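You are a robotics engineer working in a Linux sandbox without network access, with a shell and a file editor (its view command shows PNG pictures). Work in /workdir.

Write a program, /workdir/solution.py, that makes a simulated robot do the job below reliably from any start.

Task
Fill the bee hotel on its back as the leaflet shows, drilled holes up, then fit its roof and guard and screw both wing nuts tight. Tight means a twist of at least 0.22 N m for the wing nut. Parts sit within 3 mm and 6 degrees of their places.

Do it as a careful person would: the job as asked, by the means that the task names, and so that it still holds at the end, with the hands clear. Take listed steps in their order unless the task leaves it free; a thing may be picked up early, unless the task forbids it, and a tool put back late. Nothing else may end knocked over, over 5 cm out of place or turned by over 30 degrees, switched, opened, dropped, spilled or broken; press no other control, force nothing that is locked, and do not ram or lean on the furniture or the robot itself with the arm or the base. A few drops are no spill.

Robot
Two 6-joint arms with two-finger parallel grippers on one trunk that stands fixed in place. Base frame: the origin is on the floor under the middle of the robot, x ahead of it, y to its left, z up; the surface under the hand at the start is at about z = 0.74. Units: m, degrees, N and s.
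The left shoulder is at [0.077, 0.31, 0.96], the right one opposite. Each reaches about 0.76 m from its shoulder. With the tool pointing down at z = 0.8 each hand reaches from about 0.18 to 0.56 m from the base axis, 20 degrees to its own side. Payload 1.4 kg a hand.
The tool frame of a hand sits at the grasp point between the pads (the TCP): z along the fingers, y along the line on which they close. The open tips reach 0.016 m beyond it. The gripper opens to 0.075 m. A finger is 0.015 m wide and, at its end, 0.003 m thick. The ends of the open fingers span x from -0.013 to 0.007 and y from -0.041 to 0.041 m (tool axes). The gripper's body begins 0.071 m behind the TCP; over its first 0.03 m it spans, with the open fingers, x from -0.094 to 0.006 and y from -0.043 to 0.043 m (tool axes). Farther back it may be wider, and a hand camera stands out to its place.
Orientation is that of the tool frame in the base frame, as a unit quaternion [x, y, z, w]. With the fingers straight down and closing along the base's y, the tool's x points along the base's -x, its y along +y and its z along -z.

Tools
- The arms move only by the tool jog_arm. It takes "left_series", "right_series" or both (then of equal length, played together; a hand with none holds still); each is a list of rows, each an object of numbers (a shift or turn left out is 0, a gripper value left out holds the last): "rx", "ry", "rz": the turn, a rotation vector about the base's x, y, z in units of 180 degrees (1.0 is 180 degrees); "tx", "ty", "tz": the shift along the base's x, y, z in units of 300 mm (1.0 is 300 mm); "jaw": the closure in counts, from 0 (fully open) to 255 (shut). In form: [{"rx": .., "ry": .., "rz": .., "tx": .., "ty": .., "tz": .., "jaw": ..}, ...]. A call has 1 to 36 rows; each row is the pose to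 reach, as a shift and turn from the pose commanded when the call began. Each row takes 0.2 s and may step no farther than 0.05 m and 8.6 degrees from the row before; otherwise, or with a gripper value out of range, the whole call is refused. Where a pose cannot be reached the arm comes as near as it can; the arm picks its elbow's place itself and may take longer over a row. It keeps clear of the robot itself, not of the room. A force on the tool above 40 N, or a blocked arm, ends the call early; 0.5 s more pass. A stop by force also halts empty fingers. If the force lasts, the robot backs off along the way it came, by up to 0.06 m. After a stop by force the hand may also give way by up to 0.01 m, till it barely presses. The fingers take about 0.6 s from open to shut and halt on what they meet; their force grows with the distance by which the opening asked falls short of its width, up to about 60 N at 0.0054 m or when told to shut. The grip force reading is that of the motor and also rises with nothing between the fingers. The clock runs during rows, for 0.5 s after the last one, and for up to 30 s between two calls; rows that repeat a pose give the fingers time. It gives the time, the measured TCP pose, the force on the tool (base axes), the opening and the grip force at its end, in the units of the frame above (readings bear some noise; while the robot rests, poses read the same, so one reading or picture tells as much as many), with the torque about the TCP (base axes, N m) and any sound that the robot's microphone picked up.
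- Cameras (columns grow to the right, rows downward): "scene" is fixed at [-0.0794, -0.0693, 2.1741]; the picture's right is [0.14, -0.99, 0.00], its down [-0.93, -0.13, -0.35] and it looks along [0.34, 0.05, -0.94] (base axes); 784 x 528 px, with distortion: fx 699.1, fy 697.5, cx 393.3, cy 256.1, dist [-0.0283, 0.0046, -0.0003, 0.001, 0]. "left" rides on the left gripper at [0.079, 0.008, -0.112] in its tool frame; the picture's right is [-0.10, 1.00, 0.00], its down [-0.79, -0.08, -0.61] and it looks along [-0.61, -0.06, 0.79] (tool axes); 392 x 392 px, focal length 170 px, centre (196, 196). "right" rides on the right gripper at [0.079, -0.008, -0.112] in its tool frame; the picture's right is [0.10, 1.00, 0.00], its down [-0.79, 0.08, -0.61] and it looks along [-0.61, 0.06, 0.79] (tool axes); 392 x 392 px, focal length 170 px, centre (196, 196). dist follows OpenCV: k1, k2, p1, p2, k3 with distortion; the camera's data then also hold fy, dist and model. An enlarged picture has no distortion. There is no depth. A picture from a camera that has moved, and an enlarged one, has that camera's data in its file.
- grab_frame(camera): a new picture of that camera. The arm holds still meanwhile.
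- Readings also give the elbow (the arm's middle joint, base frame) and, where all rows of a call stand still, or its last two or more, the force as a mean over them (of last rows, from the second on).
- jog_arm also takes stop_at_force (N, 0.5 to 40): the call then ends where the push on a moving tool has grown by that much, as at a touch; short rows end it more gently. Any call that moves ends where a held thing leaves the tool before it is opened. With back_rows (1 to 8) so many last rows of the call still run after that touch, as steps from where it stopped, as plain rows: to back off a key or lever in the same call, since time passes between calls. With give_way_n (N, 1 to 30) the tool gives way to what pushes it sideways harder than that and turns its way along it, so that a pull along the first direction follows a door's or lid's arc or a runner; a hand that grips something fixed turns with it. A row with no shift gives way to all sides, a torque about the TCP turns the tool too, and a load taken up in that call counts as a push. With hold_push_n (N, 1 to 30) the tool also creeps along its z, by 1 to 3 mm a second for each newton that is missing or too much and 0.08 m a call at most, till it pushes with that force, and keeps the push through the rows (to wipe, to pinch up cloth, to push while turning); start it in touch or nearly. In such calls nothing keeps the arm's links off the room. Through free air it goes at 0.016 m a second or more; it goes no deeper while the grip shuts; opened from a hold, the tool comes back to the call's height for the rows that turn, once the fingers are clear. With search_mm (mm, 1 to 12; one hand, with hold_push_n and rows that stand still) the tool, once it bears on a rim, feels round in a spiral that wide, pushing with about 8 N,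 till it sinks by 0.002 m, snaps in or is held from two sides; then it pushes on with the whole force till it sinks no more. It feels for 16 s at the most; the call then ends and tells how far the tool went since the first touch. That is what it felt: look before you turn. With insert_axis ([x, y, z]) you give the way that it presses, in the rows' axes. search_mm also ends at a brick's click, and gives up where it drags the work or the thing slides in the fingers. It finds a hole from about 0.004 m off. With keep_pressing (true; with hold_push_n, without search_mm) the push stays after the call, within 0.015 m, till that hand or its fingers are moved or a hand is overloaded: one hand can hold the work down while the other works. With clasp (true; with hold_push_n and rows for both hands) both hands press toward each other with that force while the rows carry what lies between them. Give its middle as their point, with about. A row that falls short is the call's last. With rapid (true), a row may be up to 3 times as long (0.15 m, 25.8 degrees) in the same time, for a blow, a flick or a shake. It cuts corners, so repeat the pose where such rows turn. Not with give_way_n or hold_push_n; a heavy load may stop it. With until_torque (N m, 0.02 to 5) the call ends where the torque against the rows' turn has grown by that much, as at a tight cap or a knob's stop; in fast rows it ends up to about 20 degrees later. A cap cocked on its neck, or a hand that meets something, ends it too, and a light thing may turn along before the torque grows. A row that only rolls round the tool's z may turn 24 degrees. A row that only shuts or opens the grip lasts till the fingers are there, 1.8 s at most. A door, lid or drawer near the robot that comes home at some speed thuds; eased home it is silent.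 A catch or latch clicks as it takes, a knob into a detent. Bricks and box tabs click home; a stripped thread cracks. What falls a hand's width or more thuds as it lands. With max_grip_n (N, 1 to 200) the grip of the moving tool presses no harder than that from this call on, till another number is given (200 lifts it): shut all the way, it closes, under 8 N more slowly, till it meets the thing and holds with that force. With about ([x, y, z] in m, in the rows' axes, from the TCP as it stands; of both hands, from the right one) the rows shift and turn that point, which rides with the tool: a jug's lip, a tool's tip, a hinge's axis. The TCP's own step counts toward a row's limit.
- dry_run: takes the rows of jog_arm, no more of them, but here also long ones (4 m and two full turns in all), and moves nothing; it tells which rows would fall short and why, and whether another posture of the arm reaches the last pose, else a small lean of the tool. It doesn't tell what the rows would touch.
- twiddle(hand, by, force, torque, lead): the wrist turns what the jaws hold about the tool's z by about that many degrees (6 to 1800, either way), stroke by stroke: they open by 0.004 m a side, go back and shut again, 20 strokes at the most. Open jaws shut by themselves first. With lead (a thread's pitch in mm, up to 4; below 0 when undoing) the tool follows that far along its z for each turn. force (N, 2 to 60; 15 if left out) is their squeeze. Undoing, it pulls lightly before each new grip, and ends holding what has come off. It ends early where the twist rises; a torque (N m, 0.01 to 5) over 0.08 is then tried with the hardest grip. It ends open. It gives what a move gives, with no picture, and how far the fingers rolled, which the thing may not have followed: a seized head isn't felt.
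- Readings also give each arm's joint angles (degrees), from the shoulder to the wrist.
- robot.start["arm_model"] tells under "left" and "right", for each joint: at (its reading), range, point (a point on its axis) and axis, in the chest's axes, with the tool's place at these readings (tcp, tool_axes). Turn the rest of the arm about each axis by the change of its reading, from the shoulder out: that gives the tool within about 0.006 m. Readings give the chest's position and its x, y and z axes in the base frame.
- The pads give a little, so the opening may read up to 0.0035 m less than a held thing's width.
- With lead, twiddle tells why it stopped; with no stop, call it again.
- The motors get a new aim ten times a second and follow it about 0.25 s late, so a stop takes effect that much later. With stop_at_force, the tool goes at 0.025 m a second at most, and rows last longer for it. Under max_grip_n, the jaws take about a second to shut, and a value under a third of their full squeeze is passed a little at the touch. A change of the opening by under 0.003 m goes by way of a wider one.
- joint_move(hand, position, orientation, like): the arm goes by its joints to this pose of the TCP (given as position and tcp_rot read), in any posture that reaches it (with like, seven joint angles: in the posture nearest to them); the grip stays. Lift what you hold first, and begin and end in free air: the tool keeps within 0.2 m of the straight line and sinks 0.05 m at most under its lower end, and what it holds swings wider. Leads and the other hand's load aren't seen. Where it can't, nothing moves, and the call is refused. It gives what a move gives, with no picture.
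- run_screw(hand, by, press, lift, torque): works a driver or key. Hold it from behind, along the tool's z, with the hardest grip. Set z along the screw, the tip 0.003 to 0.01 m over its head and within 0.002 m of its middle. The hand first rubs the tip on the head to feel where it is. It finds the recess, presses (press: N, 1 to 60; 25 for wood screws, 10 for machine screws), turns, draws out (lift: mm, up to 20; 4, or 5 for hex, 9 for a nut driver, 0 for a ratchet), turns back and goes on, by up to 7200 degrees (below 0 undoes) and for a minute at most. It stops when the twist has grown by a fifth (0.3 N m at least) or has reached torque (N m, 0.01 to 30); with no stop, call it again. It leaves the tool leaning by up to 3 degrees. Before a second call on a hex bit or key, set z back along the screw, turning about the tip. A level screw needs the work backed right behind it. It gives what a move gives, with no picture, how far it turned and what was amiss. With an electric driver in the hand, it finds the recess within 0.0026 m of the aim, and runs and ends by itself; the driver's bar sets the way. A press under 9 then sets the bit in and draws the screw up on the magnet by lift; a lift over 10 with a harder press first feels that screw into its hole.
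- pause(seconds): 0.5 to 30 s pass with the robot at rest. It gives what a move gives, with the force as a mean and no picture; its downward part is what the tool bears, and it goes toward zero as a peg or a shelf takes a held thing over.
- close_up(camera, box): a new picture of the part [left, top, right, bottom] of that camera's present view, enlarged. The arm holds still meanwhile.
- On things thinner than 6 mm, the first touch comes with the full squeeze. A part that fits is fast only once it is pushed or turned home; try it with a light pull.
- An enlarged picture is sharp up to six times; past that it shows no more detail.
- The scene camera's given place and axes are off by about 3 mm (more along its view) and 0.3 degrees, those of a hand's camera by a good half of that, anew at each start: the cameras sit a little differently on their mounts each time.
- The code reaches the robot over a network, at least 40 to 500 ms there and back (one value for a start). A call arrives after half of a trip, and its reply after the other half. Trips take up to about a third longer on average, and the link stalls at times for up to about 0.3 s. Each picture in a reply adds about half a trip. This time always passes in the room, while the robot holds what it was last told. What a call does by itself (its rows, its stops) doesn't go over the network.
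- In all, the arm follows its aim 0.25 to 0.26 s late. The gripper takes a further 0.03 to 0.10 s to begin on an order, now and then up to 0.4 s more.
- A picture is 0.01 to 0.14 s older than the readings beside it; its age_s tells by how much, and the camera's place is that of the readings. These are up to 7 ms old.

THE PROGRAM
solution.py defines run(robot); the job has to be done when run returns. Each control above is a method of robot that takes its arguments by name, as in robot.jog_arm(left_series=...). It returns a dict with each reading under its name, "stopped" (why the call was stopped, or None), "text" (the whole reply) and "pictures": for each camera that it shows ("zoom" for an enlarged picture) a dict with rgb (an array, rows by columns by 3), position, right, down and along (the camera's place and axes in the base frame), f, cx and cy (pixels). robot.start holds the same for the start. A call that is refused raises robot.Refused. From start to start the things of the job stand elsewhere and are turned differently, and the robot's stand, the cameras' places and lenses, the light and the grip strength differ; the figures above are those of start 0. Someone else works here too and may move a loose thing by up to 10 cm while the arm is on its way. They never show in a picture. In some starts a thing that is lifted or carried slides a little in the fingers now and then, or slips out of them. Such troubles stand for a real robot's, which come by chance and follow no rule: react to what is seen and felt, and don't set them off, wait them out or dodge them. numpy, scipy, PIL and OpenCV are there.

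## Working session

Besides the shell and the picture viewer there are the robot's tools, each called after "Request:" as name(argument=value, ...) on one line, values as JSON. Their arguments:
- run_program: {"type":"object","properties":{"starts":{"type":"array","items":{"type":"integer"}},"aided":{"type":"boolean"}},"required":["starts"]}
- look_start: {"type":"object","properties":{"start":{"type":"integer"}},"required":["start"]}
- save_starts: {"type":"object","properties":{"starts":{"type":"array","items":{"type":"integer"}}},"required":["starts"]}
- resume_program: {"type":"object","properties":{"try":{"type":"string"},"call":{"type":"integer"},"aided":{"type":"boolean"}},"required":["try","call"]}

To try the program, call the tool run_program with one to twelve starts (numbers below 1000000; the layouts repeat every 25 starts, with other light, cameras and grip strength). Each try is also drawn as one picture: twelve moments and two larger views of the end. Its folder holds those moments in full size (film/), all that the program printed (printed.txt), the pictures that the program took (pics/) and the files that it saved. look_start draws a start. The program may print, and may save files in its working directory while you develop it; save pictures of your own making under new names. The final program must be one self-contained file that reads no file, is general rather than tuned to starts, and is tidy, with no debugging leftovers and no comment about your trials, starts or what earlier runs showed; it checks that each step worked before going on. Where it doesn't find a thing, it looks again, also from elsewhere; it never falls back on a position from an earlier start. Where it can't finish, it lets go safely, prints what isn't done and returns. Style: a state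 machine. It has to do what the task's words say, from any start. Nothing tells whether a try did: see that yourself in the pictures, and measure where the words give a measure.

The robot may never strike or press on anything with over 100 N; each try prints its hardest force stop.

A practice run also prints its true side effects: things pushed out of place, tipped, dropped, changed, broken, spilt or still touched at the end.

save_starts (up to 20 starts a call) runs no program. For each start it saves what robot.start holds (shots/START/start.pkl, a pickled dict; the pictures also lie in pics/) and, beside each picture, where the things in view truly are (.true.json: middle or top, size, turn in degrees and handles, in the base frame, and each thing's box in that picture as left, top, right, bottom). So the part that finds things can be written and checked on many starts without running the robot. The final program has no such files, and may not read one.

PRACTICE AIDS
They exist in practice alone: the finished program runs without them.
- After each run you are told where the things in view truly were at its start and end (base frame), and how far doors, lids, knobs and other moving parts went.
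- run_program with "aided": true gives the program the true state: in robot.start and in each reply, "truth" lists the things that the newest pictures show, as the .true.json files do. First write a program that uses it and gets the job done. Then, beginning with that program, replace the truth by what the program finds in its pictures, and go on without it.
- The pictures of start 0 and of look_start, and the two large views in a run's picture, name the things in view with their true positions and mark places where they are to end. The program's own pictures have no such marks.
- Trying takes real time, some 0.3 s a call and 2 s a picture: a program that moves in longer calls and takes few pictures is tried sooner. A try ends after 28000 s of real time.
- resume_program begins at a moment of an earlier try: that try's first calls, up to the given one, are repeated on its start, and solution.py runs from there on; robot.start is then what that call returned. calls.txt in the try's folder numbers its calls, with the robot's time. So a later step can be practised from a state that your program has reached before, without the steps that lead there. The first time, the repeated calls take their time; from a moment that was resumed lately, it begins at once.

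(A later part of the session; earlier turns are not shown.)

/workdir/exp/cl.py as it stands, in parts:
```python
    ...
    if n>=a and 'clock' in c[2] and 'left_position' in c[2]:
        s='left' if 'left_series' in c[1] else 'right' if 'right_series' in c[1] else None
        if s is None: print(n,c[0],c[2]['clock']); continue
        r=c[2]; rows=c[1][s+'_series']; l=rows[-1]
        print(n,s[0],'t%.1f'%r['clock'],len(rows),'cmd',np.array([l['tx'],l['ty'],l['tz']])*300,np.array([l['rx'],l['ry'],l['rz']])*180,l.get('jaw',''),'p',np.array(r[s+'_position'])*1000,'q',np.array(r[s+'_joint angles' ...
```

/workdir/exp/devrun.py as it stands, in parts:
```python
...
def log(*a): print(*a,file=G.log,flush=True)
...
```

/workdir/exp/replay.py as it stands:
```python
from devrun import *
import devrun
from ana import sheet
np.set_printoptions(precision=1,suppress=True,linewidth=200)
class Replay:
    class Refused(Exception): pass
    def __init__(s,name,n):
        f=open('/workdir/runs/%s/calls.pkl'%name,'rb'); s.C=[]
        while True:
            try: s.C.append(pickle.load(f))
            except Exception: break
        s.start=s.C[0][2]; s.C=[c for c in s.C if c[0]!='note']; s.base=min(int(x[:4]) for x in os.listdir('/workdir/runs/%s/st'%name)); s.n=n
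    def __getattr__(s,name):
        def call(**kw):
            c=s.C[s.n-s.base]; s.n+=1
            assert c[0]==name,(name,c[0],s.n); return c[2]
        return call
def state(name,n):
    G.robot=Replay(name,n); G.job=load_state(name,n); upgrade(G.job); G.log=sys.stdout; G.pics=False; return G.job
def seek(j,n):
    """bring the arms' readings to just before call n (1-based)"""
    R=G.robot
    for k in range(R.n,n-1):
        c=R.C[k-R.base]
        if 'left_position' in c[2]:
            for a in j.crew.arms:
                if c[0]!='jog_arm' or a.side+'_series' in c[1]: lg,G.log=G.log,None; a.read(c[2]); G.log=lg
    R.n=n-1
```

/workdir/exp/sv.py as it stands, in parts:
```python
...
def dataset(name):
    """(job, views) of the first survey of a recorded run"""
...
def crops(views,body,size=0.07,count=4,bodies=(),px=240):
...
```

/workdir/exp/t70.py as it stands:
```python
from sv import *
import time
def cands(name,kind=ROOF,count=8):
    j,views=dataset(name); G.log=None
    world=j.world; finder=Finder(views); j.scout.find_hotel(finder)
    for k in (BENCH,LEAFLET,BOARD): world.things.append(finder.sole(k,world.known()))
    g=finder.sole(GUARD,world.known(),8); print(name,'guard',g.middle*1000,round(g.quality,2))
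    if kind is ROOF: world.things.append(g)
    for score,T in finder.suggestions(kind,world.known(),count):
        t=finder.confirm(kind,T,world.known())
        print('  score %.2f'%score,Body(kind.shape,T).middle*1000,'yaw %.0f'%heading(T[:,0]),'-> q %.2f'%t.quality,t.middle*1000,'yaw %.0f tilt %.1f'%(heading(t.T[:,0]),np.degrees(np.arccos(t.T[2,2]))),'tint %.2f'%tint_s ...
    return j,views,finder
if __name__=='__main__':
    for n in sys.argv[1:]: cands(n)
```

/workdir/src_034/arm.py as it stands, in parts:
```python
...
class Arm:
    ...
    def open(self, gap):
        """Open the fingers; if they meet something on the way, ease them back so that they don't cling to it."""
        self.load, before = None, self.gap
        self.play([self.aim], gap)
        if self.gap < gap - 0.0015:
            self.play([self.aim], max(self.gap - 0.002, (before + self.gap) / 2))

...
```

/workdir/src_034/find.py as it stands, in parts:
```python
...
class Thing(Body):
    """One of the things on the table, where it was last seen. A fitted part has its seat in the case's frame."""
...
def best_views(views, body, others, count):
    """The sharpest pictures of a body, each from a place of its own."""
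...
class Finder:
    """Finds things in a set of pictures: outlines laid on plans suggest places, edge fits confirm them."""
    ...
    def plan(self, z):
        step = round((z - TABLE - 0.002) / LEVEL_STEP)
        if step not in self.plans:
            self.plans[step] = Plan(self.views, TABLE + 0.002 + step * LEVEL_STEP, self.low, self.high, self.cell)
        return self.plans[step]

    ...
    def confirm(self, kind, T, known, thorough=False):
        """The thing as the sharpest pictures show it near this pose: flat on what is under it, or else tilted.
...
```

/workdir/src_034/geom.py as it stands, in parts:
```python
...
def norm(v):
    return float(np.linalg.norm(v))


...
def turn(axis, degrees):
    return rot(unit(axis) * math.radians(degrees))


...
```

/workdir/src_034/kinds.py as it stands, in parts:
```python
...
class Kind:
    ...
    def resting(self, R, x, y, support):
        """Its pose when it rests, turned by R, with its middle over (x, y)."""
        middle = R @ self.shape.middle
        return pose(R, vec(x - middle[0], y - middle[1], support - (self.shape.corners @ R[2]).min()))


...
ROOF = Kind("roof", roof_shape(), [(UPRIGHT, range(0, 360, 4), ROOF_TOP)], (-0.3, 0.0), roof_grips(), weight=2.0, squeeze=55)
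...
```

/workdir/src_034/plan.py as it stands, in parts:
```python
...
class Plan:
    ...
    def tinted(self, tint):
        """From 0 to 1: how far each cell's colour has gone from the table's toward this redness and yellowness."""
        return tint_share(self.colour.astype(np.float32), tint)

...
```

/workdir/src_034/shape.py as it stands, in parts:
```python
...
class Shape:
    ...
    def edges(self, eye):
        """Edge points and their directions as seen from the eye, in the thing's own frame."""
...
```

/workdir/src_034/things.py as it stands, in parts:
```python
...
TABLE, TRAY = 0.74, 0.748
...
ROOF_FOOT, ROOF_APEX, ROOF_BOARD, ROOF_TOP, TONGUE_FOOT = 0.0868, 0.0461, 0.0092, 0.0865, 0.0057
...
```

```bash
cd /workdir && cat src/calib.py src/arm.py; grep -h "calib " runs/03[124]_start*/log.txt | sed 's/array//g; s/  */ /g' | cut -c1-250
```

```text
from arm import *

USUAL_POSTURE = vec(0, 25, 80, 75, 90, 0)
ERROR_SPREAD = vec(0.7, 0.4, 0.4, 2.2, 1.6, 2.0, 0.003, 0.003, 0.002, 0.0013, 0.0013, 0.0013, 0.002, 0.002, 0.002)
CASE_SPREAD = vec(0.05, 0.05, 0.002, 10)
POSE_NOISE = np.repeat([0.0005, math.radians(0.08)], 3)


class Sighting:
    """The case as one picture showed it, kept in the camera's own frame."""

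    def __init__(self, arm, view, fit):
        self.arm, self.q, self.seen = arm, arm.q.copy(), inv(view.T) @ fit.T
        covariance = 1.5 * np.linalg.inv(fit.information + np.eye(6)) + np.diag(POSE_NOISE ** 2)
        self.weight = np.linalg.cholesky(np.linalg.inv(covariance)).T

    @property
    def case(self):
        return self.arm.tool(self.q) @ nudged(self.arm.camera, self.arm.mount) @ self.seen


def calibrate(sightings):
    """Set the arms' errors so that all sightings agree on one level case. Gives its pose and each sighting's misfit."""
    arms = list(dict.fromkeys(s.arm for s in sightings))
    first = sightings[0].case

    def adopt(x):
        for arm, errors in zip(arms, x[4:].reshape(len(arms), -1) * ERROR_SPREAD):
            arm.offsets, drift, arm.mount = np.split(errors, [6, 9])
            swing = forward(arm.side, USUAL_POSTURE + arm.offsets) - forward(arm.side, USUAL_POSTURE)
            arm.shift = drift - swing[:3, 3]
        own = x[:4] * CASE_SPREAD
        return pose(turn(Z, heading(first[:, 0]) + own[3]), vec(*first[:2, 3], TABLE) + own[:3])

    def misses(x):
        case = adopt(x)
        return np.array([s.weight @ difference(s.case, case) for s in sightings])

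    x = np.zeros(4 + len(arms) * len(ERROR_SPREAD))
    for step in range(6):
        r = misses(x)
        trust = np.repeat(1 / (1 + (r * r).mean(1) / (4 if step > 1 else 1e4)), 6)
        J = np.stack([(misses(x + 1e-4 * e) - r).ravel() / 1e-4 for e in np.eye(len(x))], 1)
        x -= np.linalg.solve(J.T @ (J * trust[:, None]) + np.eye(len(x)), J.T @ (trust * r.ravel()) + x)
    return adopt(x), np.sqrt((misses(x) ** 2).mean(1))


def viewpoint(arm, point, distance, lean, side=0.0, roll=0.0):
    """Joint angles from which the camera has the point well in view, leaning further out where reach asks for it."""
    azimuth = heading(point - ARM_BASE[arm.side])
    for more in range(0, 50, 5):
        R = turn(turn(Z, azimuth) @ X, side) @ tool_axes(azimuth, lean + more, roll)
        q = arm.joints(pose(R, point - R @ (arm.camera[:3, 3] + distance * unit([-0.17, 0, 1]))))
        if joint_margin(q) > 4:
            return q
    return None
from kin import *
from plan import *
import contextlib

FRICTION_BAND, BACKLASH = vec(0.27, 0.4, 0.3, 0.3, 0.25, 0.22), 0.12
ROW_SHIFT, ROW_TURN, ROW_TIME, MOST_ROWS = 0.047, math.radians(8.2), 0.2, 36
STIFFNESS = np.radians([80, 80, 80, 10, 10, 5])
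SHAKES = np.outer([1.2, -1, 0.8, -0.65, 0.5, -0.4, 0.3, -0.2, 0, 0, 0, 0], [0.6, 1, -1, 1, 0.7, 0.7])
FULL_GAP, HEAVY = 0.075, 1.0
NO_PUSH = np.zeros(6)


class Setback(Exception):
    """A step did not work."""


class Slip(Setback):
    """What the hand held has left it."""


class Load:
    """A thing in the hand: its pose in the tool frame as gripped and as last seen, its width, and the weight borne."""

    def __init__(self, thing, T, width):
        self.thing, self.gripped, self.T, self.width, self.weight = thing, T, T, width, thing.kind.weight
        self.misfits = 0


def wrist_play(q):
    """The hand's weight takes up the play of the fourth joint."""
    return np.multiply.outer(0.27 * np.tanh((179 - q[..., 1:4].sum(-1)) / 7), np.eye(6)[3])


def row_cost(A, B):
    """How many rows of the greatest length lie between two poses."""
    d = difference(B, A)
    return max(norm(d[:3]) / ROW_SHIFT, norm(d[3:]) / ROW_TURN, 1e-6)


def joint_steps(corners):
    """The joint angles at every few degrees along a way."""
    steps = [np.array(corners[0], float)]
    for a, b in zip(corners, corners[1:]):
        steps += list(np.linspace(a, b, int(np.abs(b - a).max() / 3) + 2)[1:])
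    return steps


class Arm:
    """One arm: its readings, its calibration, its moves and its camera."""

    def __init__(self, robot, side):
        self.robot, self.side = robot, side
        self.offsets, self.shift, self.mount = np.zeros(6), np.zeros(3), np.zeros(6)
        self.q = self.wood = self.load = None
        self.sag, self.stops, self.synced = np.zeros(6), 0, 0
        self.read(robot.start)
        self.aim = self.q.copy()
        self.lens = robot.start["pictures"][side]
        self.camera = inv(forward(side, self.q)) @ camera_pose(self.lens)

    def follow(self, motors):
        """Take over new motor angles; the first link trails its motor by the backlash."""
        first = motors[0] if self.q is None else np.clip(self.q[0], motors[0] - BACKLASH, motors[0] + BACKLASH)
        self.q = vec(first, *motors[1:])

    def read(self, reply):
        side = self.side
        q = np.array(reply[side + "_joint angles"], float)[[0, 1, 3, 4, 5, 6]]
        scale = np.repeat([1 / 0.0002, 1 / 0.001], 3)
        miss = difference(pose(quat_matrix(reply[side + "_tcp_rot"]), reply[side + "_position"]), forward(side, q))
        J = jacobian(side, q) * scale[:, None]
        self.follow(q + np.degrees(np.linalg.solve(J.T @ J + np.eye(6) / 0.0007 ** 2, J.T @ (miss * scale))))
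        self.gap = reply[side + "_finger_gap"]
        self.reply = reply

    @property
    def T(self):
        """Where the tool truly is."""
        return self.tool(self.q)

    @property
    def body(self):
        return Body(hand_shape(round(self.gap * 1000)), self.T)

    def tool(self, q):
        return shifted(forward(self.side, q + self.offsets + wrist_play(q + self.offsets)), self.shift)

    def joints(self, T):
        """The joint readings at which the tool is truly at T."""
        q = inverse(self.side, shifted(T, -self.shift))
        return q - wrist_play(q) - self.offsets

    def look(self, point=None, size=None):
        """A new picture: the whole view, or an enlarged one that spans `size` metres around the point."""
        if point is None:
            return self.view(self.robot.grab_frame(camera=self.side)["pictures"][self.side])
        local = apply(inv(self.T @ nudged(self.camera, self.mount)), point)
        scale, width = self.lens["f"] / max(local[2], 0.02), len(self.lens["rgb"])
        half = np.clip(scale * size / 2, width / 12, width / 2)
        u, v = np.clip(scale * local[:2] + (self.lens["cx"], self.lens["cy"]), half, width - half)
        return self.crop([u - half, v - half, u + half, v + half])

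    def crop(self, box):
        return self.view(self.robot.close_up(camera=self.side, box=[float(b) for b in box])["pictures"]["zoom"])

    def view(self, data):
        motors = inverse(self.side, camera_pose(data) @ inv(self.camera))
        if np.isfinite(motors).all():
            self.follow(motors)
        view = View(data, self.T @ nudged(self.camera, self.mount), self.body, self.wood)
        self.wood = view.wood
        return view

    def spheres(self, gap=None):
        return hand_spheres(round(1000 * (self.gap if gap is None else gap)), -MIRROR[self.side])

    def outline(self, gap=None):
        """Balls that fill the hand and its load, in the tool frame."""
        load = [placed(self.load.T, self.load.thing.shape.spheres)] if self.load else []
        return np.vstack([self.spheres(gap), *load])

    def held(self):
        return [Body(self.load.thing.shape, self.T @ self.load.T)] if self.load else []

    def station(self, radius, azimuth, lean, height):
        """Joint angles that put the camera at this distance from the shoulder's axis, `azimuth` to the outer side."""
        R = tool_axes(-MIRROR[self.side] * azimuth, lean)
        eye = ARM_BASE[self.side] * (1, 1, 0) + turn(Z, -MIRROR[self.side] * azimuth) @ vec(radius, 0, height)
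        q = self.joints(pose(R, eye - R @ self.camera[:3, 3]))
        if not q[2] > STRETCHED + 2:
            return self.station(radius - 0.01, azimuth, lean, height)
        return np.clip(q, JOINT_LOW + 1, JOINT_HIGH - 1)

    def command(self, q, push=NO_PUSH, bearing=0.0):
        """What to ask of the soft joints so that they rest at q and exert the push (force, torque).

        They carry the load, or let it press on its support with `bearing` newtons."""
        if self.load is not None:
            lever = forward(self.side, q)[:3, :3] @ apply(self.load.T, self.load.thing.shape.middle)
            push = push + (self.load.weight - bearing) * np.append(Z, cross(lever, Z))
        return q + self.sag + (jacobian(self.side, q).T @ push / STIFFNESS if push.any() else 0)

    def play(self, path, gap=None, **options):
        """Command these joint angles row by row; False if the twist asked for ended the move."""
        if not np.isfinite(path).all():
            raise Setback("the way is out of reach")
        corners, path = [self.aim] + list(np.clip(path, JOINT_LOW, JOINT_HIGH)), []
        for a, b in zip(corners, corners[1:]):
            rows = row_cost(forward(self.side, a), forward(self.side, b)) / (2.9 if options.get("rapid") else 1.02)
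            path += list(np.linspace(a, b, int(rows) + 2)[1:])
        for first in range(0, len(path), MOST_ROWS):
            part, start = path[first:first + MOST_ROWS], forward(self.side, self.aim)
            steps = [difference(forward(self.side, q), start) / np.repeat([0.3, math.pi], 3) for q in part]
            rows = [dict(zip(("tx", "ty", "tz", "rx", "ry", "rz"), map(float, step))) for step in steps]
            if gap is not None:
                rows = [dict(row, jaw=int(np.clip(round(255 * (1 - gap / FULL_GAP)), 0, 255))) for row in rows]
            self.read(self.robot.jog_arm(**{self.side + "_series": rows}, **options))
            stop = self.reply["stopped"] or next((key for key in self.reply if "out of reach" in key), None)
            self.aim = self.q.copy() if stop else part[-1]
            self.stops += bool(stop)
            if stop and "until_torque" in options and "torque grew" in stop:
                return False
            self.check_load(stop)
            if stop:
                raise Setback(stop)
        return True

    def check_load(self, doubt):
        if self.load is not None and doubt:
            self.read(self.robot.pause(seconds=1.5))
        if self.load is not None and self.gap < self.load.width - 0.006:
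            raise Slip(f"the {self.load.thing.kind.name} left the fingers")

    def jump(self, q):
        """Go by the joints; afterwards the commanded pose is known exactly."""
        T, like = forward(self.side, q), np.insert(q, 2, 0).tolist()
        self.read(self.robot.joint_move(hand=self.side, position=T[:3, 3].tolist(),
                                        orientation=matrix_quat(T[:3, :3]).tolist(), like=like))
        self.aim = np.array(q)

    def sync(self, stops):
        """A stop of either arm leaves the commanded pose in doubt, so after new ones it is set afresh."""
        if stops > self.synced:
            with contextlib.suppress(self.robot.Refused):
                self.jump(self.command(self.q))
                self.synced = stops

    def timed(self, corners, speed=1.0):
        """Rows from the present command through these joint angles that start and end gently."""
        fine = joint_steps([self.aim] + list(corners))
        poses = [forward(self.side, q) for q in fine]
        cost = np.cumsum([0] + [row_cost(a, b) for a, b in zip(poses, poses[1:])]) / speed
        count = 1
        while True:
            pace = np.minimum(np.minimum(np.arange(count) + 1, count - np.arange(count)) / 3, 1)
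            if pace.sum() >= cost[-1]:
                break
            count += 1
        marks = np.cumsum(pace) / pace.sum() * cost[-1]
        return list(np.stack([np.interp(marks, cost, joint) for joint in np.transpose(fine)], 1))

    def travel(self, corners, rest=0, gap=None):
        """Swing through these joint angles, and wait for `rest` rows at the last."""
        aims = [self.command(q) for q in corners]
        aims[-1] += FRICTION_BAND * np.sign(aims[-1] - ([self.aim] + aims)[-2])
        heavy = self.load is not None and self.load.weight > HEAVY
        self.play(self.timed(aims, 0.5 if heavy else 1.0) + aims[-1:] * rest, gap)

    def settle(self, T, tolerance, tries=2):
        """Bring the tool to T: a fading shake works the joints out of their friction, and what remains is learnt."""
        q = self.joints(T)
        for _ in range(tries):
            aim = self.command(q)
            self.play(self.timed([aim]) + list(aim + SHAKES))
            miss = norm((self.T - T)[:3, 3])
            self.sag = np.clip(self.sag + (q - self.q) * (0.9 if miss > 0.003 else 0.5), -2.5, 2.5)
            if miss < tolerance:
                break

    def glide(self, A, B, speed, rest=True):
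        """Move the tool straight from A to B, leading it by the joints' friction; at rest the lead is dropped."""
        d = difference(B, A)
        count = max(2, math.ceil(max(norm(d[:3]), 0.15 * norm(d[3:])) / speed / ROW_TIME))
        line = self.joints(np.array([between(A, B, s) for s in np.linspace(0, 1, count + 1)]))
        if not np.isfinite(line).all():
            raise Setback("the way is out of reach")
        lead = FRICTION_BAND * np.clip((line[-1] - line[0]) / 0.4, -1, 1)
        path = [self.command(q) + lead for q in line[1:]]
        self.play(path + path[-1:] * 2 + ([path[-1] - lead] if rest else []))

    def led(self, poses, bearing=0.0):
        """Rows through these tool poses that lead each joint by its friction."""
        line = self.joints(np.array(poses))
        return [self.command(q, bearing=bearing) + FRICTION_BAND * np.clip((q - last) / 0.2, -1, 1)
                for last, q in zip(line, line[1:])]

    def wiggle(self, T, bearing, radius, swings, rounds):
        """Let the load bear down, and swing it out from T and back while going round, rocking about the vertical."""
        def aside(s):
            way = vec(math.cos(rounds * s), math.sin(rounds * s), 0, 0, 0, 3 * math.sin(15 * s))
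            return nudged(T, radius * math.sin(swings * s) * way)

        self.play(self.led([aside(s) for s in np.linspace(0, math.pi, MOST_ROWS + 1)], bearing))

    def push(self, force, twist=0.0):
        """Press down and twist clockwise from where the tool is, without forcing it sideways."""
        aim = self.command(self.q, vec(0, 0, -force, 0, 0, -twist))
        self.play(self.timed([aim], 0.3) + [aim] * 2)

    def take(self, load):
        self.load = load
        if load.weight > HEAVY:
            self.push(0)

    def open(self, gap):
        """Open the fingers; if they meet something on the way, ease them back so that they don't cling to it."""
        self.load, before = None, self.gap
        self.play([self.aim], gap)
        if self.gap < gap - 0.0015:
            self.play([self.aim], max(self.gap - 0.002, (before + self.gap) / 2))

    def shut(self, force):
        self.play([self.aim], 0.0, max_grip_n=force)
 calib [1. 0.4 0.4 0.6 0.8 0.8 0.6 0.7 0.3 0.5 0.4 1.4] ('left', ([ 0.5, 0.2, -0.6, -5.3, 2.2, -0.7]), ([-26. , -2.5, 1.2])) ('right', ([-0.1, 0. , 0.1, -0.7, 0.3, 0.9]), ([-1.9, -1.1, 0.8]))
 calib [1.2 0.6 0.7 0.7 1.2 1.4 0.8 0.7 0.7 0.4 0.8 1.8] ('left', ([-0.5, -0.1, 0.5, -0.5, -0.9, -2.3]), ([-0.1, -1.4, 0.9])) ('right', ([-0.5, 0.3, -0.2, 1.9, 0.8, 0.2]), ([ 6.9, 3.6, -0.8]))
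 calib [1.2 0.7 0.5 0.8 1.3 1.3 0.7 0.9 0.8 0.5 0.7 2.2] ('left', ([-0. , 0.2, 0.2, -2.3, 2.4, -1.3]), ([-9.4, -7. , 2.4])) ('right', ([-0.6, 0.2, -0.1, 3.3, -0.2, 1.3]), ([14.2, 0.4, -2.2]))
 calib [1.2 0.9 0.7 0.8 0.8 1. 0.7 1.1 1. 0.9 1.1 1.7] ('left', ([-0.5, 0.5, -0. , -0.9, 0.2, 0.2]), ([-4.4, -1. , 1.1])) ('right', ([-0.9, 0.2, -0.8, -7.9, -2. , -1.3]), ([-36.3, -1. , 2.8]))
 calib [0.3 0.8 0.6 0.8 0.8 1.4 0.8 0.6 1.3 0.5] ('left', ([ 0.8, 0.3, -0. , 3.3, 3.3, -2.6]), ([12.2, -4.5, -3.5])) ('right', ([ 0.1, 0.2, 0.3, -0.8, 1.5, -1.6]), ([-1. , 2.2, 3.5]))
 calib [0.8 0.4 0.6 0.7 0.7 1. 1. 1.1 0.4 0.8 0.8 1.8] ('left', ([ 0. , 0.1, -0.3, -2. , 1.1, -1.9]), ([-10.6, -3.1, -0.7])) ('right', ([-0.3, 0. , 0.1, 1.1, -0.1, -0.1]), ([ 5.5, -0.1, -0.6]))
 calib [1.7 1.3 0.9 0.5 1.4 1.1 1.5 1.5 1.2 0.6 1. 1.7] ('left', ([-0.6, 0.2, -0.2, -2. , -0.6, 4.6]), ([-9.8, 3.6, -0.1])) ('right', ([-0.6, 0. , 0.6, 2.4, 0. , 0.8]), ([12.7, 1.2, 0.5]))
 calib [1.8 0.9 0.9 1.1 1.2 1. 0.9 1. 0.5 0.8 0.6 1.2] ('left', ([-0.5, 0.2, 0.4, 2.3, -0.8, -3.9]), ([12.3, -1.8, -0.5])) ('right', ([ 0.1, 0.2, 0. , -3.3, 2.1, -1.9]), ([-15.1, 4.8, 3.3]))
 calib [1.2 1.1 1.1 1. 1.6 1.7 1.1 1. 0.6 0.7 1.7 1.3] ('left', ([-0. , 0. , 0.6, -0.2, 1.2, 1.5]), ([ 1.7, -0.2, 2.4])) ('right', ([-0.1, 0.5, -0.1, 3.5, 0.6, -0.4]), ([14.5, 0.2, -1.3]))
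 calib [1.2 0.7 0.5 0.7 0.9 1. 1.4 1.4 1.1 0.9 1.3 1.6] ('left', ([-0.8, 0.2, 0.1, 1.2, -1.3, 2.4]), ([ 5.8, 2.4, -1.2])) ('right', ([-0.6, 0.1, 0.3, -1.7, 0.7, 2. ]), ([-6.4, 2.5, 2.8]))
 calib [0.5 1.1 1. 0.5 1.1 0.4 1.1 1.1 0.8 0.8 1. 2. ] ('left', ([-0.5, -0. , -0. , -1.9, -0.9, -1.3]), ([-8.3, 0.7, 0.3])) ('right', ([-0.6, 0.1, 0.4, -0.9, -0.9, -1.3]), ([-1.8, -0. , 2.1]))
 calib [1.2 0.7 0.5 0.8 0.9 0.7 1.5 1.3 0.6 0.9 1.2 1.2] ('left', ([-0.3, 0.2, 0.3, 0.6, 0.1, -3. ]), ([ 2.9, -2.5, -0.9])) ('right', ([-0.6, -0.1, 0.4, 1.2, -1.1, 0.7]), ([ 7.2, -1.9, 1.1]))
 calib [1.2 0.7 0.4 0.7 1. 0.9 0.5 0.7 0.5 0.5 0.5 1.4] ('left', ([-0.2, 0.4, -0.1, -1.8, 1. , -1.2]), ([-8. , -3.8, 2.8])) ('right', ([-0.5, 0.1, 0. , -4.4, -0.5, -3.6]), ([-18.3, 3. , 2.9]))
 calib [0.7 0.7 0.5 0.6 0.4 0.8 1.1 0.7 0.7 1.2 0.5 2.2] ('left', ([ 0. , 0.1, -0. , 1.1, 1.4, 2.5]), ([ 4.2, -1.2, -1. ])) ('right', ([-0.2, 0.3, 0.3, -0.3, -0.1, -2.5]), ([0.3, 1.7, 2.2]))
 calib [0.8 0.5 0.5 0.9 0.7 0.8 1.3 1.3 0.7 0.8 1.1 1.6] ('left', ([-0. , 0.1, -0. , -0. , 2.4, -1.3]), ([-1.2, -6.9, 0.3])) ('right', ([-0.5, 0.3, 0.3, -1.6, -0.3, -4.2]), ([-4.4, 4. , 3.5]))
 calib [1. 0.6 0.7 0.8 1.2 1. 1.1 1.3 1.1 0.6 0.9 2.2] ('left', ([-0.1, -0. , 0.3, -1.7, 1.2, -1.3]), ([-5.9, -3.1, 1.4])) ('right', ([-0.2, 0.4, -0.4, 3.6, 1. , 1.8]), ([13.7, 0.2, -2.3]))
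 calib [1.1 1. 1.9 0.9 1.3 1.3 0.7 0.6 0.8 1.2 0.3 1.3] ('left', ([-0.7, 0.1, -0.2, -5.1, -0. , -2.4]), ([-21.8, -3.8, 2.8])) ('right', ([-0.3, 0.1, 0.2, 1.6, 1.2, -1.1]), ([ 7. , 4. , -0.8]))
 calib [1.6 0.7 1.2 0.7 1.2 0.9 1.8 1.3 1.1 1.1 0.8 1.1] ('left', ([-0.8, 0.3, -0.2, 2.7, -1.3, -0.4]), ([ 9.6, 1. , -2.5])) ('right', ([-1.3, 0.5, 0.4, -1.1, -3.2, 1.6]), ([-1.9, -4.6, 4.8]))
 calib [1.1 0.8 1.1 0.7 1.2 0.9 1.6 1.6 1.2 0.7 1.1 1.5] ('left', ([-0.5, -0.2, 0.3, 0.5, -0.4, -2.4]), ([ 2.8, -1.1, -0.5])) ('right', ([-0.8, 0.1, 0.2, 2.8, -0.9, -1.9]), ([13.1, 0.8, -1.2]))
 calib [0.6 0.5 0.6 0.6 0.8 0.6 0.9 1. 0.4 0.7 0.9 1.4] ('left', ([-0.4, -0.3, 0.4, -1.6, -0.2, 0.1]), ([-6.1, -1.3, 1. ])) ('right', ([-0.9, -0.1, 0.6, 0.1, -1.6, -0.6]), ([3.6, 0.5, 0.2]))
 calib [1.5 0.8 0.8 0.8 1.2 1. 0.7 0.7 0.8 0.5 0.6 1.3] ('left', ([-0.6, 0.1, 0.2, -0.3, -0.8, -2.4]), ([ 0. , -1.5, 0.2])) ('right', ([-0.3, 0.3, -0. , 1.7, 0.8, 0.2]), ([6.3, 2.3, 0.6]))
 calib [1.5 0.8 0.4 0.6 1.3 1. 0.8 1.1 1.3 1.1 1.4 1.4] ('left', ([-0.4, 0.5, 0.1, -1.1, 0.1, 0.5]), ([-5.1, -1.4, 1.8])) ('right', ([-1. , 0.2, -0.8, -7.9, -1.9, -1.3]), ([-36.1, 0.6, 2.4]))
 calib [0.9 0.6 0.4 0.9 0.7 0.9 0.7 1.2 0.5 0.6 0.5 1.5] ('left', ([-0. , 0.3, -0.3, -2.2, 1.2, -1.6]), ([-10.9, -4.1, 0.4])) ('right', ([-0.2, 0.1, 0.1, 1. , -0. , 0.1]), ([5. , 0.2, 0.6]))
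 calib [1.2 1.1 1. 0.8 1.6 1.2 1.3 1. 0.8 1.1 0.7 2.4] ('left', ([-0.3, 0.1, 0.3, 0.1, 1.3, 1.3]), ([ 1.9, -2.4, 0.7])) ('right', ([-0.2, 0.4, -0.1, 3.4, 0.6, -0.6]), ([13.9, 1.1, -0.4]))
 calib [1.1 0.8 0.6 0.7 1.1 0.8 0.6 0.9 0.6 0.8 0.8 1.3] ('left', ([-0.1, 0.3, -0. , -1.6, 1. , -0.9]), ([-7.6, -3. , 1.8])) ('right', ([-0.6, 0.2, -0.1, -4.4, -0.5, -3.5]), ([-18.3, 3.1, 2.7]))
 calib [1.2 0.8 0.8 0.6 0.8 1. 0.8 1.2 1.1 0.6 0.9 1.8] ('left', ([-0.2, 0.2, 0.3, -1.8, 1.2, -1.3]), ([-5.8, -3.9, 2.5])) ('right', ([ 0. , 0.4, -0.1, 3.5, 0.9, 1.9]), ([13.9, -0.4, -1.5]))
 calib [1.1 0.9 1.2 0.9 1.3 0.9 0.8 1. 0.8 1. 0.4 1.1] ('left', ([-0.6, 0.2, -0.1, -5.2, -0. , -2.3]), ([-22., -3., 4.])) ('right', ([-0.3, 0.2, -0.1, 1.9, 1.2, -1.1]), ([ 7.2, 3.9, -1.7]))
 calib [0.8 0.5 0.6 0.5 0.7 0.4 0.7 0.9 0.6 0.8 0.8 1.2] ('left', ([-0.6, 0. , 0.1, -1.5, -0.2, -0.2]), ([-6.3, -2.5, 0.6])) ('right', ([-0.8, -0.2, 0.6, 0. , -1.6, -0.6]), ([ 2.8, -0.1, 0.7]))
 calib [1.2 1.3 0.9 0.8 1.4 1.1 1.5 1. 0.8 0.8 0.9 1.8] ('left', ([ 0.3, 0.2, 0.5, -1.5, 3.6, -2.2]), ([-5.2, -7.9, 3. ])) ('right', ([-0.2, -0. , 0.3, -0.9, 0.9, 0.9]), ([-1.6, 0.5, 1.7]))
 calib [1.4 0.8 1.6 0.8 0.9 1.2 1.6 1.3 1.3 1.2 1.1 1.6] ('left', ([-0.8, 0.3, -0.1, 2.8, -1.4, -0.4]), ([ 9.9, 1.4, -1.8])) ('right', ([-1.3, 0.4, 0.2, -0.8, -3.1, 1.6]), ([-1.8, -4.6, 2.7]))
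 calib [1.1 0.9 0.2 0.8 0.8 0.7 0.8 0.9 0.5 0.6 0.5 1.6] ('left', ([-0.2, 0.1, 0.1, -1.4, 0.2, -1.7]), ([-5.5, -2. , 1.3])) ('right', ([-0.3, 0.3, -0.3, -3. , 0.4, -0.8]), ([-13.4, 2.3, 2.2]))
 calib [1.2 0.8 0.8 0.7 0.8 1. 0.8 0.9 0.6 0.9 0.6 0.9] ('left', ([-0.4, 0.3, 0.4, -1.4, 0.1, 1.4]), ([-3.8, -0.1, 2.4])) ('right', ([-0.3, -0.2, 0.2, 2.3, -1.1, 1.8]), ([10.6, -4. , -1.2]))
 calib [1.2 0.6 1.1 0.9 0.8 0.5 1.2 1.5 0.8 0.8 1.1 2. ] ('left', ([ 0. , 0.3, -0. , 2.2, 1.7, -1.4]), ([ 8.6, -2.7, -0.3])) ('right', ([-0.4, -0. , 0.4, -2.5, 0.6, -1.9]), ([-8.2, 2.5, 2. ]))
 calib [1.1 0.7 0.6 0.7 1.1 1. 0.7 0.7 0.6 0.5 0.7 1.6] ('left', ([-0.6, 0.1, 0.3, -0.4, -0.8, -2.5]), ([-0.3, -1.3, 0.7])) ('right', ([-0.3, 0.2, -0.1, 1.8, 0.8, 0. ]), ([ 6.7, 2.5, -1. ]))
 calib [1.5 0.6 0.8 1. 1.2 1.4 0.7 1. 1.4 1. 1.2 1.1] ('left', ([-0.4, 0.3, -0. , -0.9, 0.1, 0.2]), ([-5. , -0.8, 0.4])) ('right', ([-1.1, 0.2, -0.9, -7.8, -1.8, -1.5]), ([-36. , 0.7, 1.4]))
 calib [1. 1.4 1.2 0.8 1.6 1.6 1. 1.1 0.9 0.8 1. 1.8] ('left', ([-0.1, -0. , 0.6, -0.2, 1.3, 1.6]), ([ 1.8, -0.8, 2.5])) ('right', ([-0.2, 0.4, -0.2, 3.6, 0.6, -0.6]), ([14.6, 1.2, -2. ]))
```

```bash
cd /workdir/exp && cat > t71.py <<'E'
from t70 import *
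ims=[]
for name in ('034_start65','031_start15'):
    j,views=dataset(name); G.log=None
    f=Finder(views,vec(0.4,-0.62),vec(0.7,-0.32))
    p=f.plan(TRAY+ROOF_TOP)
    c=p.colour.astype(np.float32)[::-1,::-1]; e=np.linalg.norm(p.edges.astype(np.float32),axis=2)[::-1,::-1]; t=p.tinted(ROOF.tint)[::-1,::-1]
    T=ROOF.resting(turn(Z,70),0.5549,-0.4665,TRAY)
    t_=f.confirm(ROOF,T,[]); print(name,t_.quality,t_.middle*1000)
    row=[np.clip(c*200,0,255)[...,::-1],np.dstack([np.clip(e*400,0,255)]*3),np.dstack([t*255]*3)]
    ims.append(np.hstack([cv2.resize(np.ascontiguousarray(x).astype(np.uint8),(330,330)) for x in row]))
    ims.append(cv2.resize(crops(views,t_,0.25,4,[t_]),(990,247)))
cv2.imwrite('/workdir/v/a.png',np.vstack(ims))
E
python t71.py; cat ../src/cam.py
```

```text
034_start65 0.6102087270516844 [ 551.5 -466.8  790.3]
031_start15 0.7471807710100891 [ 554.9 -466.5  790.5]
from kinds import *


class View:
    """A hand camera's picture. T has the columns right, down, along and the eye; `hand` hides part of it."""

    def __init__(self, data, T, hand, wood=None):
        self.rgb = np.ascontiguousarray(data["rgb"], np.uint8)
        self.T = T
        self.f = float(data["f"])
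        self.centre = vec(data["cx"], data["cy"]) - 0.5
        self.size = vec(self.rgb.shape[1], self.rgb.shape[0])
        self.hand = hand
        self.wood = self.table_colour() if wood is None else wood

    @property
    def eye(self):
        return self.T[:3, 3]

    @property
    @functools.lru_cache(8)
    def tone(self):
        """The picture on a scale where the table top is a neutral grey, whatever the light and the camera."""
        scale = np.sqrt(np.arange(256)[:, None, None] * 0.5 / self.wood + 0.02).astype(np.float32)
        return cv2.GaussianBlur(cv2.LUT(self.rgb, scale), (0, 0), 0.7)

    def table_colour(self):
        x, y = np.meshgrid(np.arange(0.3, 0.65, 0.005), np.arange(-0.4, 0.4, 0.005))
        points = np.stack([x.ravel(), y.ravel(), np.full(x.size, TABLE)], 1)
        u, v = self.project(points[self.shows(points)]).astype(int).T
        return np.median(self.rgb[v, u], axis=0) + 1.0

    def clear(self):
        """1 where the hand leaves the picture free."""
        u, v = np.meshgrid(*((np.arange(64) + 0.5) * n / 64 - 0.5 for n in self.size))
        far = self.eye + 0.3 * self.rays(np.stack([u.ravel(), v.ravel()], 1))
        return (~self.hand.hides(self.eye, far, 0.003)).reshape(64, 64).astype(np.float32)

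    def free(self, others):
        """1 where neither the hand nor the other bodies are in the picture."""
        free = cv2.resize(self.clear, self.rgb.shape[1::-1])
        for body in others:
            corners = body.corners + 0.003 * np.sign(body.corners - body.middle)
            corners = corners[self.depth(corners) > 0.03]
            if len(corners):
                cv2.fillConvexPoly(free, cv2.convexHull(self.project(corners).astype(np.int32)), 0.0)
        return free

    def depth(self, points):
        return (points - self.eye) @ self.T[:3, 2]

    def project(self, points):
        local = (points - self.eye) @ self.T[:3, :3]
        return self.f * local[..., :2] / np.maximum(local[..., 2:], 1e-4) + self.centre

    def rays(self, uv):
        flat = (np.asarray(uv, float) - self.centre) / self.f
        return flat @ self.T[:3, :2].T + self.T[:3, 2]

    def on_level(self, uv, z):
        d = self.rays(uv)
        return self.eye + d * ((z - self.eye[2]) / d[..., 2])[..., None]

    def across(self, points, tangents):
        """Pixels of edge points, the edges' normals there, and pixels along these per metre of a point's shift."""
        uv = self.project(points)
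        along = self.project(points + 1e-4 * tangents) - uv
        normals = np.stack([-along[:, 1], along[:, 0]], 1) / (np.linalg.norm(along, axis=1)[:, None] + 1e-12)
        local = np.column_stack([self.f * normals, -(normals * (uv - self.centre)).sum(1)])
        return uv, normals, local @ self.T[:3, :3].T / self.depth(points)[:, None]

    def shows(self, points, others=()):
        """Which points lie in the picture, hidden neither by the hand nor by the other bodies."""
        uv = self.project(points)
        shown = (self.depth(points) > 0.02) & (uv > 3).all(1) & (uv < self.size - 4).all(1)
        if shown.any():
            shown &= ~self.hand.hides(self.eye, points, 0.0015)
            sight = unit(points.mean(0) - self.eye)
            for body in others:
                aside = norm(cross(body.middle - self.eye, sight))
                if aside < body.shape.radius + np.ptp(points, axis=0).max():
                    shown &= ~body.hides(self.eye, points, 0.0003)
        return shown


def camera_pose(data):
    return pose(orthonormal(np.array([data["right"], data["down"], data["along"]], float).T), data["position"])
```

View /workdir/v/a.png

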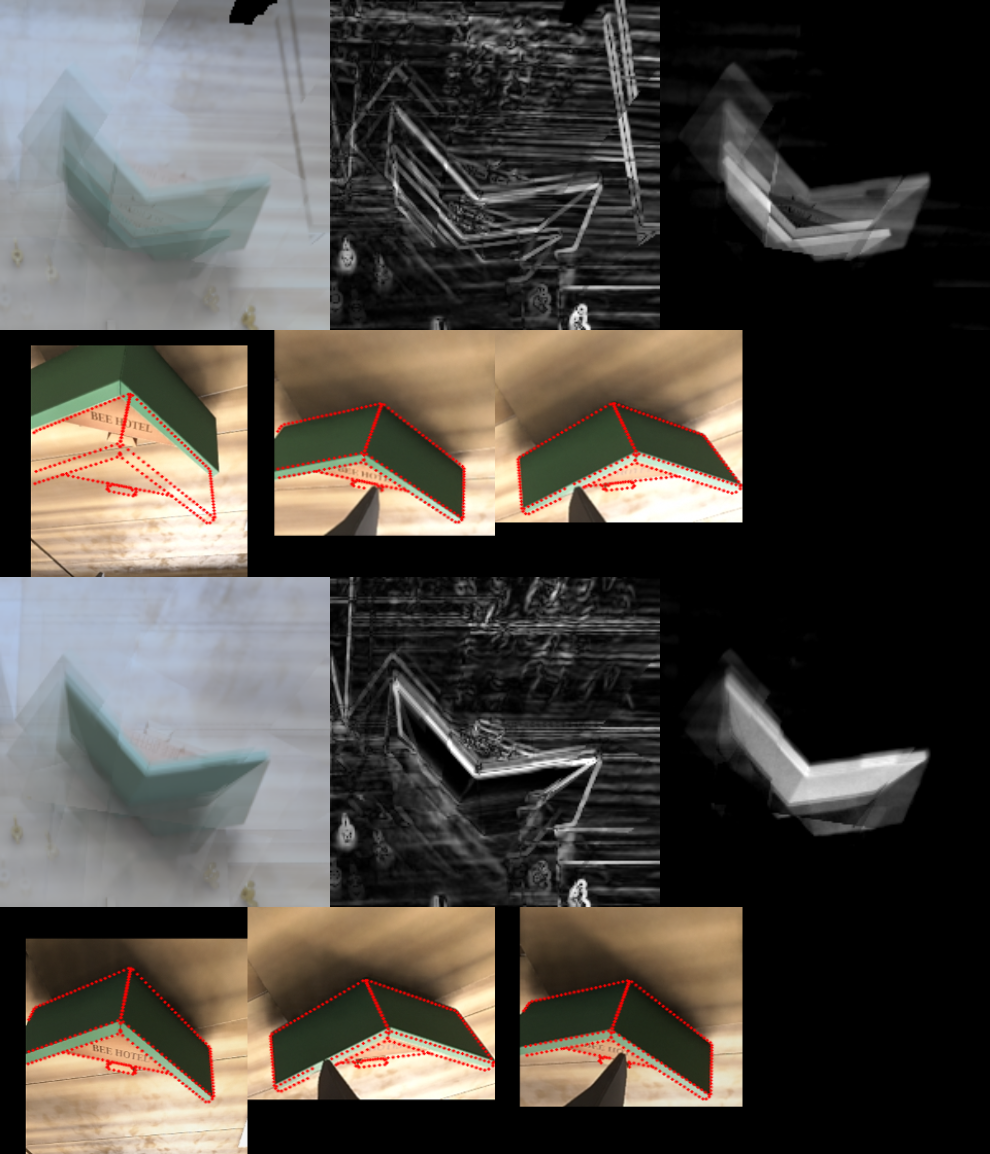

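```bash
cd /workdir/exp && cat > t72.py <<'E'
from t70 import *
for name in ('034_start65','031_start15'):
    j,views=dataset(name); G.log=None
    t=Thing(ROOF,ROOF.resting(turn(Z,70),0.5549,-0.4665,TRAY))
    print(name,[views.index(v) for v in best_views(views,t,[],4)])
    R=Replay(name,0); k=0
    for n,c in enumerate(R.C[31:120]):
        if c[0]=='jog_arm' and k<33:
            side='right' if 'right_series' in c[1] else 'left'
            print(n+32,side,len(c[1][side+'_series']),np.array(c[2][side+'_joint angles']),'t %.1f'%c[2]['clock'],np.array(c[2][side+'_ft_force']))
        if c[0]=='close_up':
            if k<33: p=c[2]['pictures']['zoom']; print('    ',k,np.array(p['position'])*1000,np.array(p['along'])*100,{x:p[x] for x in p if x in ('age_s',)},c[2].get('clock'))
            k+=1
E
python t72.py | cut -c1-170 | awk 'NR<=1||(NR>=30&&NR<=47)||NR>=75'
```

```text
034_start65 [25, 23, 19]
60 right 12 [-30.5  41.1   0.   49.6  87.6  92.7   5.3] t 115.2 [0.2 0.3 0.1]
     21 [ 335.5 -461.8 1085. ] [ 52.9 -35.1 -77.3] {'age_s': 0.035} None
     22 [ 335.5 -461.8 1085. ] [ 52.9 -35.1 -77.3] {'age_s': 0.039} None
     23 [ 335.5 -461.8 1085. ] [ 52.9 -35.1 -77.3] {'age_s': 0.024} None
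64 right 12 [-11.9  56.1   0.   27.   79.9  92.5   3.1] t 119.0 [ 6.2 -0.4  1.7]
     24 [ 444.6 -385.1 1038.7] [ 79.6 -17.4 -57.9] {'age_s': 0.023} None
     25 [ 444.6 -385.1 1038.8] [ 79.7 -17.4 -57.9] {'age_s': 0.027} None
     26 [ 444.6 -385.1 1038.8] [ 79.7 -17.4 -57.9] {'age_s': 0.022} None
68 right 13 [11.3 53.2  0.  29.5 78.5 91.5  1.5] t 123.1 [-5.7 -1.6 -2.6]
     27 [ 444.1 -229.2 1049. ] [ 81.2  18.6 -55.4] {'age_s': 0.022} None
     28 [ 444.1 -229.2 1049. ] [ 81.2  18.6 -55.4] {'age_s': 0.026} None
     29 [ 444.1 -229.2 1049. ] [ 81.2  18.6 -55.4] {'age_s': 0.031} None
72 right 13 [34.5 47.8  0.  39.1 73.2 90.9 -0.2] t 127.2 [-6.5 -4.2 -3.1]
     30 [ 381.5  -89.4 1049.5] [ 66.6  52.  -53.5] {'age_s': 0.021} None
     31 [ 381.5  -89.4 1049.5] [ 66.6  52.  -53.5] {'age_s': 0.048} None
     32 [ 382.1  -89.1 1050.4] [ 66.8  52.2 -53. ] {'age_s': 0.02} None
031_start15 [25, 23, 19]
32 right 23 [-33.    1.    0.  101.2  76.2  92.8   7.4] t 84.3 [0.9 0.1 0.2]
60 right 12 [-30.5  40.5   0.   51.5  85.9  92.8   5.3] t 108.2 [-0.5  0.9 -0.8]
     21 [ 336.2 -461.  1080.4] [ 53.4 -35.7 -76.7] {'age_s': 0.029} None
     22 [ 336.2 -461.  1080.4] [ 53.4 -35.7 -76.7] {'age_s': 0.038} None
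     23 [ 336.2 -461.  1080.5] [ 53.4 -35.7 -76.7] {'age_s': 0.048} None
64 right 12 [-12.   52.2   0.   32.3  75.8  93.1   2.8] t 111.5 [ 3.8 -0.5  2.7]
     24 [ 444.2 -385.4 1043.9] [ 82.  -18.7 -54. ] {'age_s': 0.028} None
     25 [ 444.1 -385.4 1043.8] [ 82.  -18.7 -54.1] {'age_s': 0.038} None
     26 [ 444.1 -385.4 1043.8] [ 82.  -18.7 -54.1] {'age_s': 0.048} None
68 right 13 [11.3 53.3  0.  30.7 77.9 92.   1.4] t 115.1 [-1.2 -0.3 -0.5]
     27 [ 445.6 -229.3 1044.1] [ 80.7  17.9 -56.3] {'age_s': 0.027} None
     28 [ 445.6 -229.3 1044.1] [ 80.7  17.9 -56.3] {'age_s': 0.047} None
     29 [ 445.6 -229.3 1044.1] [ 80.7  17.9 -56.3] {'age_s': 0.023} None
72 right 13 [34.4 47.3  0.  40.1 72.5 90.9 -0.3] t 118.6 [-5.9 -4.6 -3.3]
     30 [ 382.6  -90.2 1048.6] [ 66.7  51.7 -53.7] {'age_s': 0.036} None
     31 [ 382.8  -89.7 1049.2] [ 66.9  51.8 -53.3] {'age_s': 0.036} None
     32 [ 383.2  -89.7 1049.8] [ 67.   52.  -52.9] {'age_s': 0.046} None
```

```bash
cd /workdir && cat src/kin.py; cd exp; cat > t73.py <<'E'
from replay import *
import glob
for d in sorted(glob.glob('/workdir/runs/034_start*')):
    name=d.split('/')[-1]; R=Replay(name,0)
    n=min(int(l.split()[1]) for l in open(d+'/log.txt') if l.startswith('SURVEY'))
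    out=[]
    for c in R.C[n:n+90]:
        if c[0]=='jog_arm':
            side='right' if 'right_series' in c[1] else 'left'
            q=c[2][side+'_joint angles']
            if q[3]<58: out.append('%s%.0f(%.0f)'%(side[0],q[3],np.linalg.norm(c[2][side+'_ft_force'])))
    print(name,' '.join(out))
E
python t73.py
```

```text
from geom import *

ARM_BASE = {"left": vec(0.06, 0.3, 0.96), "right": vec(0.06, -0.3, 0.96)}
MIRROR = {"left": -1.0, "right": 1.0}
JOINT_LOW = vec(-148, -88, 2, -88, 2, -118)
JOINT_HIGH = vec(173, 118, 175, 88, 178, 118)
JOINT_HOME = vec(0, 0, 90, 90, 90, 0)
JOINT_POINTS = np.array([[0, 0, 0], [0.02, 0, 0], [0.02, 0, 0.264], [0.265, 0, 0.324], [0.265, 0, 0.25],
                         [0.265, 0, 0.2147]])
TCP_HOME = vec(0.221, 0, 0.0837)
UPPER_ARM, FOREARM, FOREARM_BEND = 0.264, math.hypot(0.245, 0.06), math.atan2(0.06, 0.245)
STRETCHED = 22.0


def chain(side, q):
    """Tool pose, joint points and joint axes at the joint angles q (degrees)."""
    m = MIRROR[side]
    axes = np.array([[0, 0, m], [0, 1, 0], [0, 1, 0], [0, 1, 0], [-m, 0, 0], [0, 0, -m]], float)
    R, t = np.eye(3), ARM_BASE[side].copy()
    P, A = np.zeros((6, 3)), np.zeros((6, 3))
    for j in range(6):
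        P[j], A[j] = R @ JOINT_POINTS[j] + t, R @ axes[j]
        R = R @ rot(axes[j] * math.radians(q[j] - JOINT_HOME[j]))
        t = P[j] - R @ JOINT_POINTS[j]
    return pose(R @ DOWN, R @ TCP_HOME + t), P, A


def forward(side, q):
    return chain(side, q)[0]


def jacobian(side, q):
    """Tool shift (m) and turn (rad) per radian of each joint."""
    T, P, A = chain(side, q)
    return np.vstack([np.cross(A, T[:3, 3] - P).T, A.T])


def inverse(side, T):
    """Joint angles for one or many tool poses, with the elbow up; NaN where a pose is too far."""
    m = MIRROR[side]
    x, z = T[..., :3, 0], T[..., :3, 2]
    w = T[..., :3, 3] - 0.044 * x - 0.1663 * z - ARM_BASE[side]
    a = np.arctan2(w[..., 1], w[..., 0])
    ca, sa = np.cos(a), np.sin(a)
    z_out, z_side = z[..., 0] * ca + z[..., 1] * sa, z[..., 1] * ca - z[..., 0] * sa
    lean = np.arctan2(z_out, -z[..., 2])
    r = np.hypot(w[..., 0], w[..., 1]) - 0.074 * np.sin(lean) - 0.02
    h = w[..., 2] + 0.074 * np.cos(lean)
    c = (r * r + h * h - UPPER_ARM ** 2 - FOREARM ** 2) / (2 * UPPER_ARM * FOREARM)
    bend = np.arccos(np.where(np.abs(c) < 1, c, np.nan))
    shoulder = np.arctan2(r, h) - np.arctan2(FOREARM * np.sin(bend), UPPER_ARM + FOREARM * c)
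    elbow = bend + FOREARM_BEND
    ahead = np.stack([ca * np.cos(lean), sa * np.cos(lean), np.sin(lean)], -1)
    roll = np.arctan2((ahead * T[..., :3, 1]).sum(-1), -(ahead * x).sum(-1))
    return np.degrees(np.stack([m * a, shoulder, elbow, math.pi - lean - shoulder - elbow,
                                math.pi / 2 - m * np.arcsin(np.clip(z_side, -1, 1)), m * roll], -1))


def joint_margin(q):
    """Degrees left to the nearest joint limit or to the stretched elbow."""
    margin = np.minimum(np.minimum(q - JOINT_LOW, JOINT_HIGH - q).min(-1), (q[..., 2] - STRETCHED) / 2)
    return np.nan_to_num(margin, nan=-90.0)
034_start125 r58(1) r57(1) r57(1) r37(1) r39(1) r39(2) l47(2) l47(1) l49(1)
034_start128 r57(2) r56(1) l46(1) l47(1) l50(1)
034_start129 r54(1) r57(0) r55(1) l57(1) l55(1) l57(0) l36(4) l36(1) l42(1)
034_start133 r53(1) r53(1) r51(1) l45(1) l48(1) l48(1) l53(1)
034_start136 r51(2) r50(1) r50(1) l47(2) l49(1) l51(1) l48(2)
034_start155 r50(2) r49(0) r50(2) l55(2) l57(2) l53(1) l50(1)
034_start156 r43(2) r45(1) r45(2) l46(2) l48(2) l48(1)
034_start159 r56(1) r56(2) r54(1) l47(0) l48(1) l49(1)
034_start160 r44(2) r47(1) r48(1) l55(0) l56(1) l55(1)
034_start63 r54(2) r55(1) r55(4) l51(2) l51(2) l50(1)
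034_start65 r54(3) r48(1) r46(1) r50(0) r27(6) r30(6) r39(8) l47(2) l49(1) l48(1)
034_start95 r58(1) r58(0) r57(1) l53(2) l52(1) l52(1)
```

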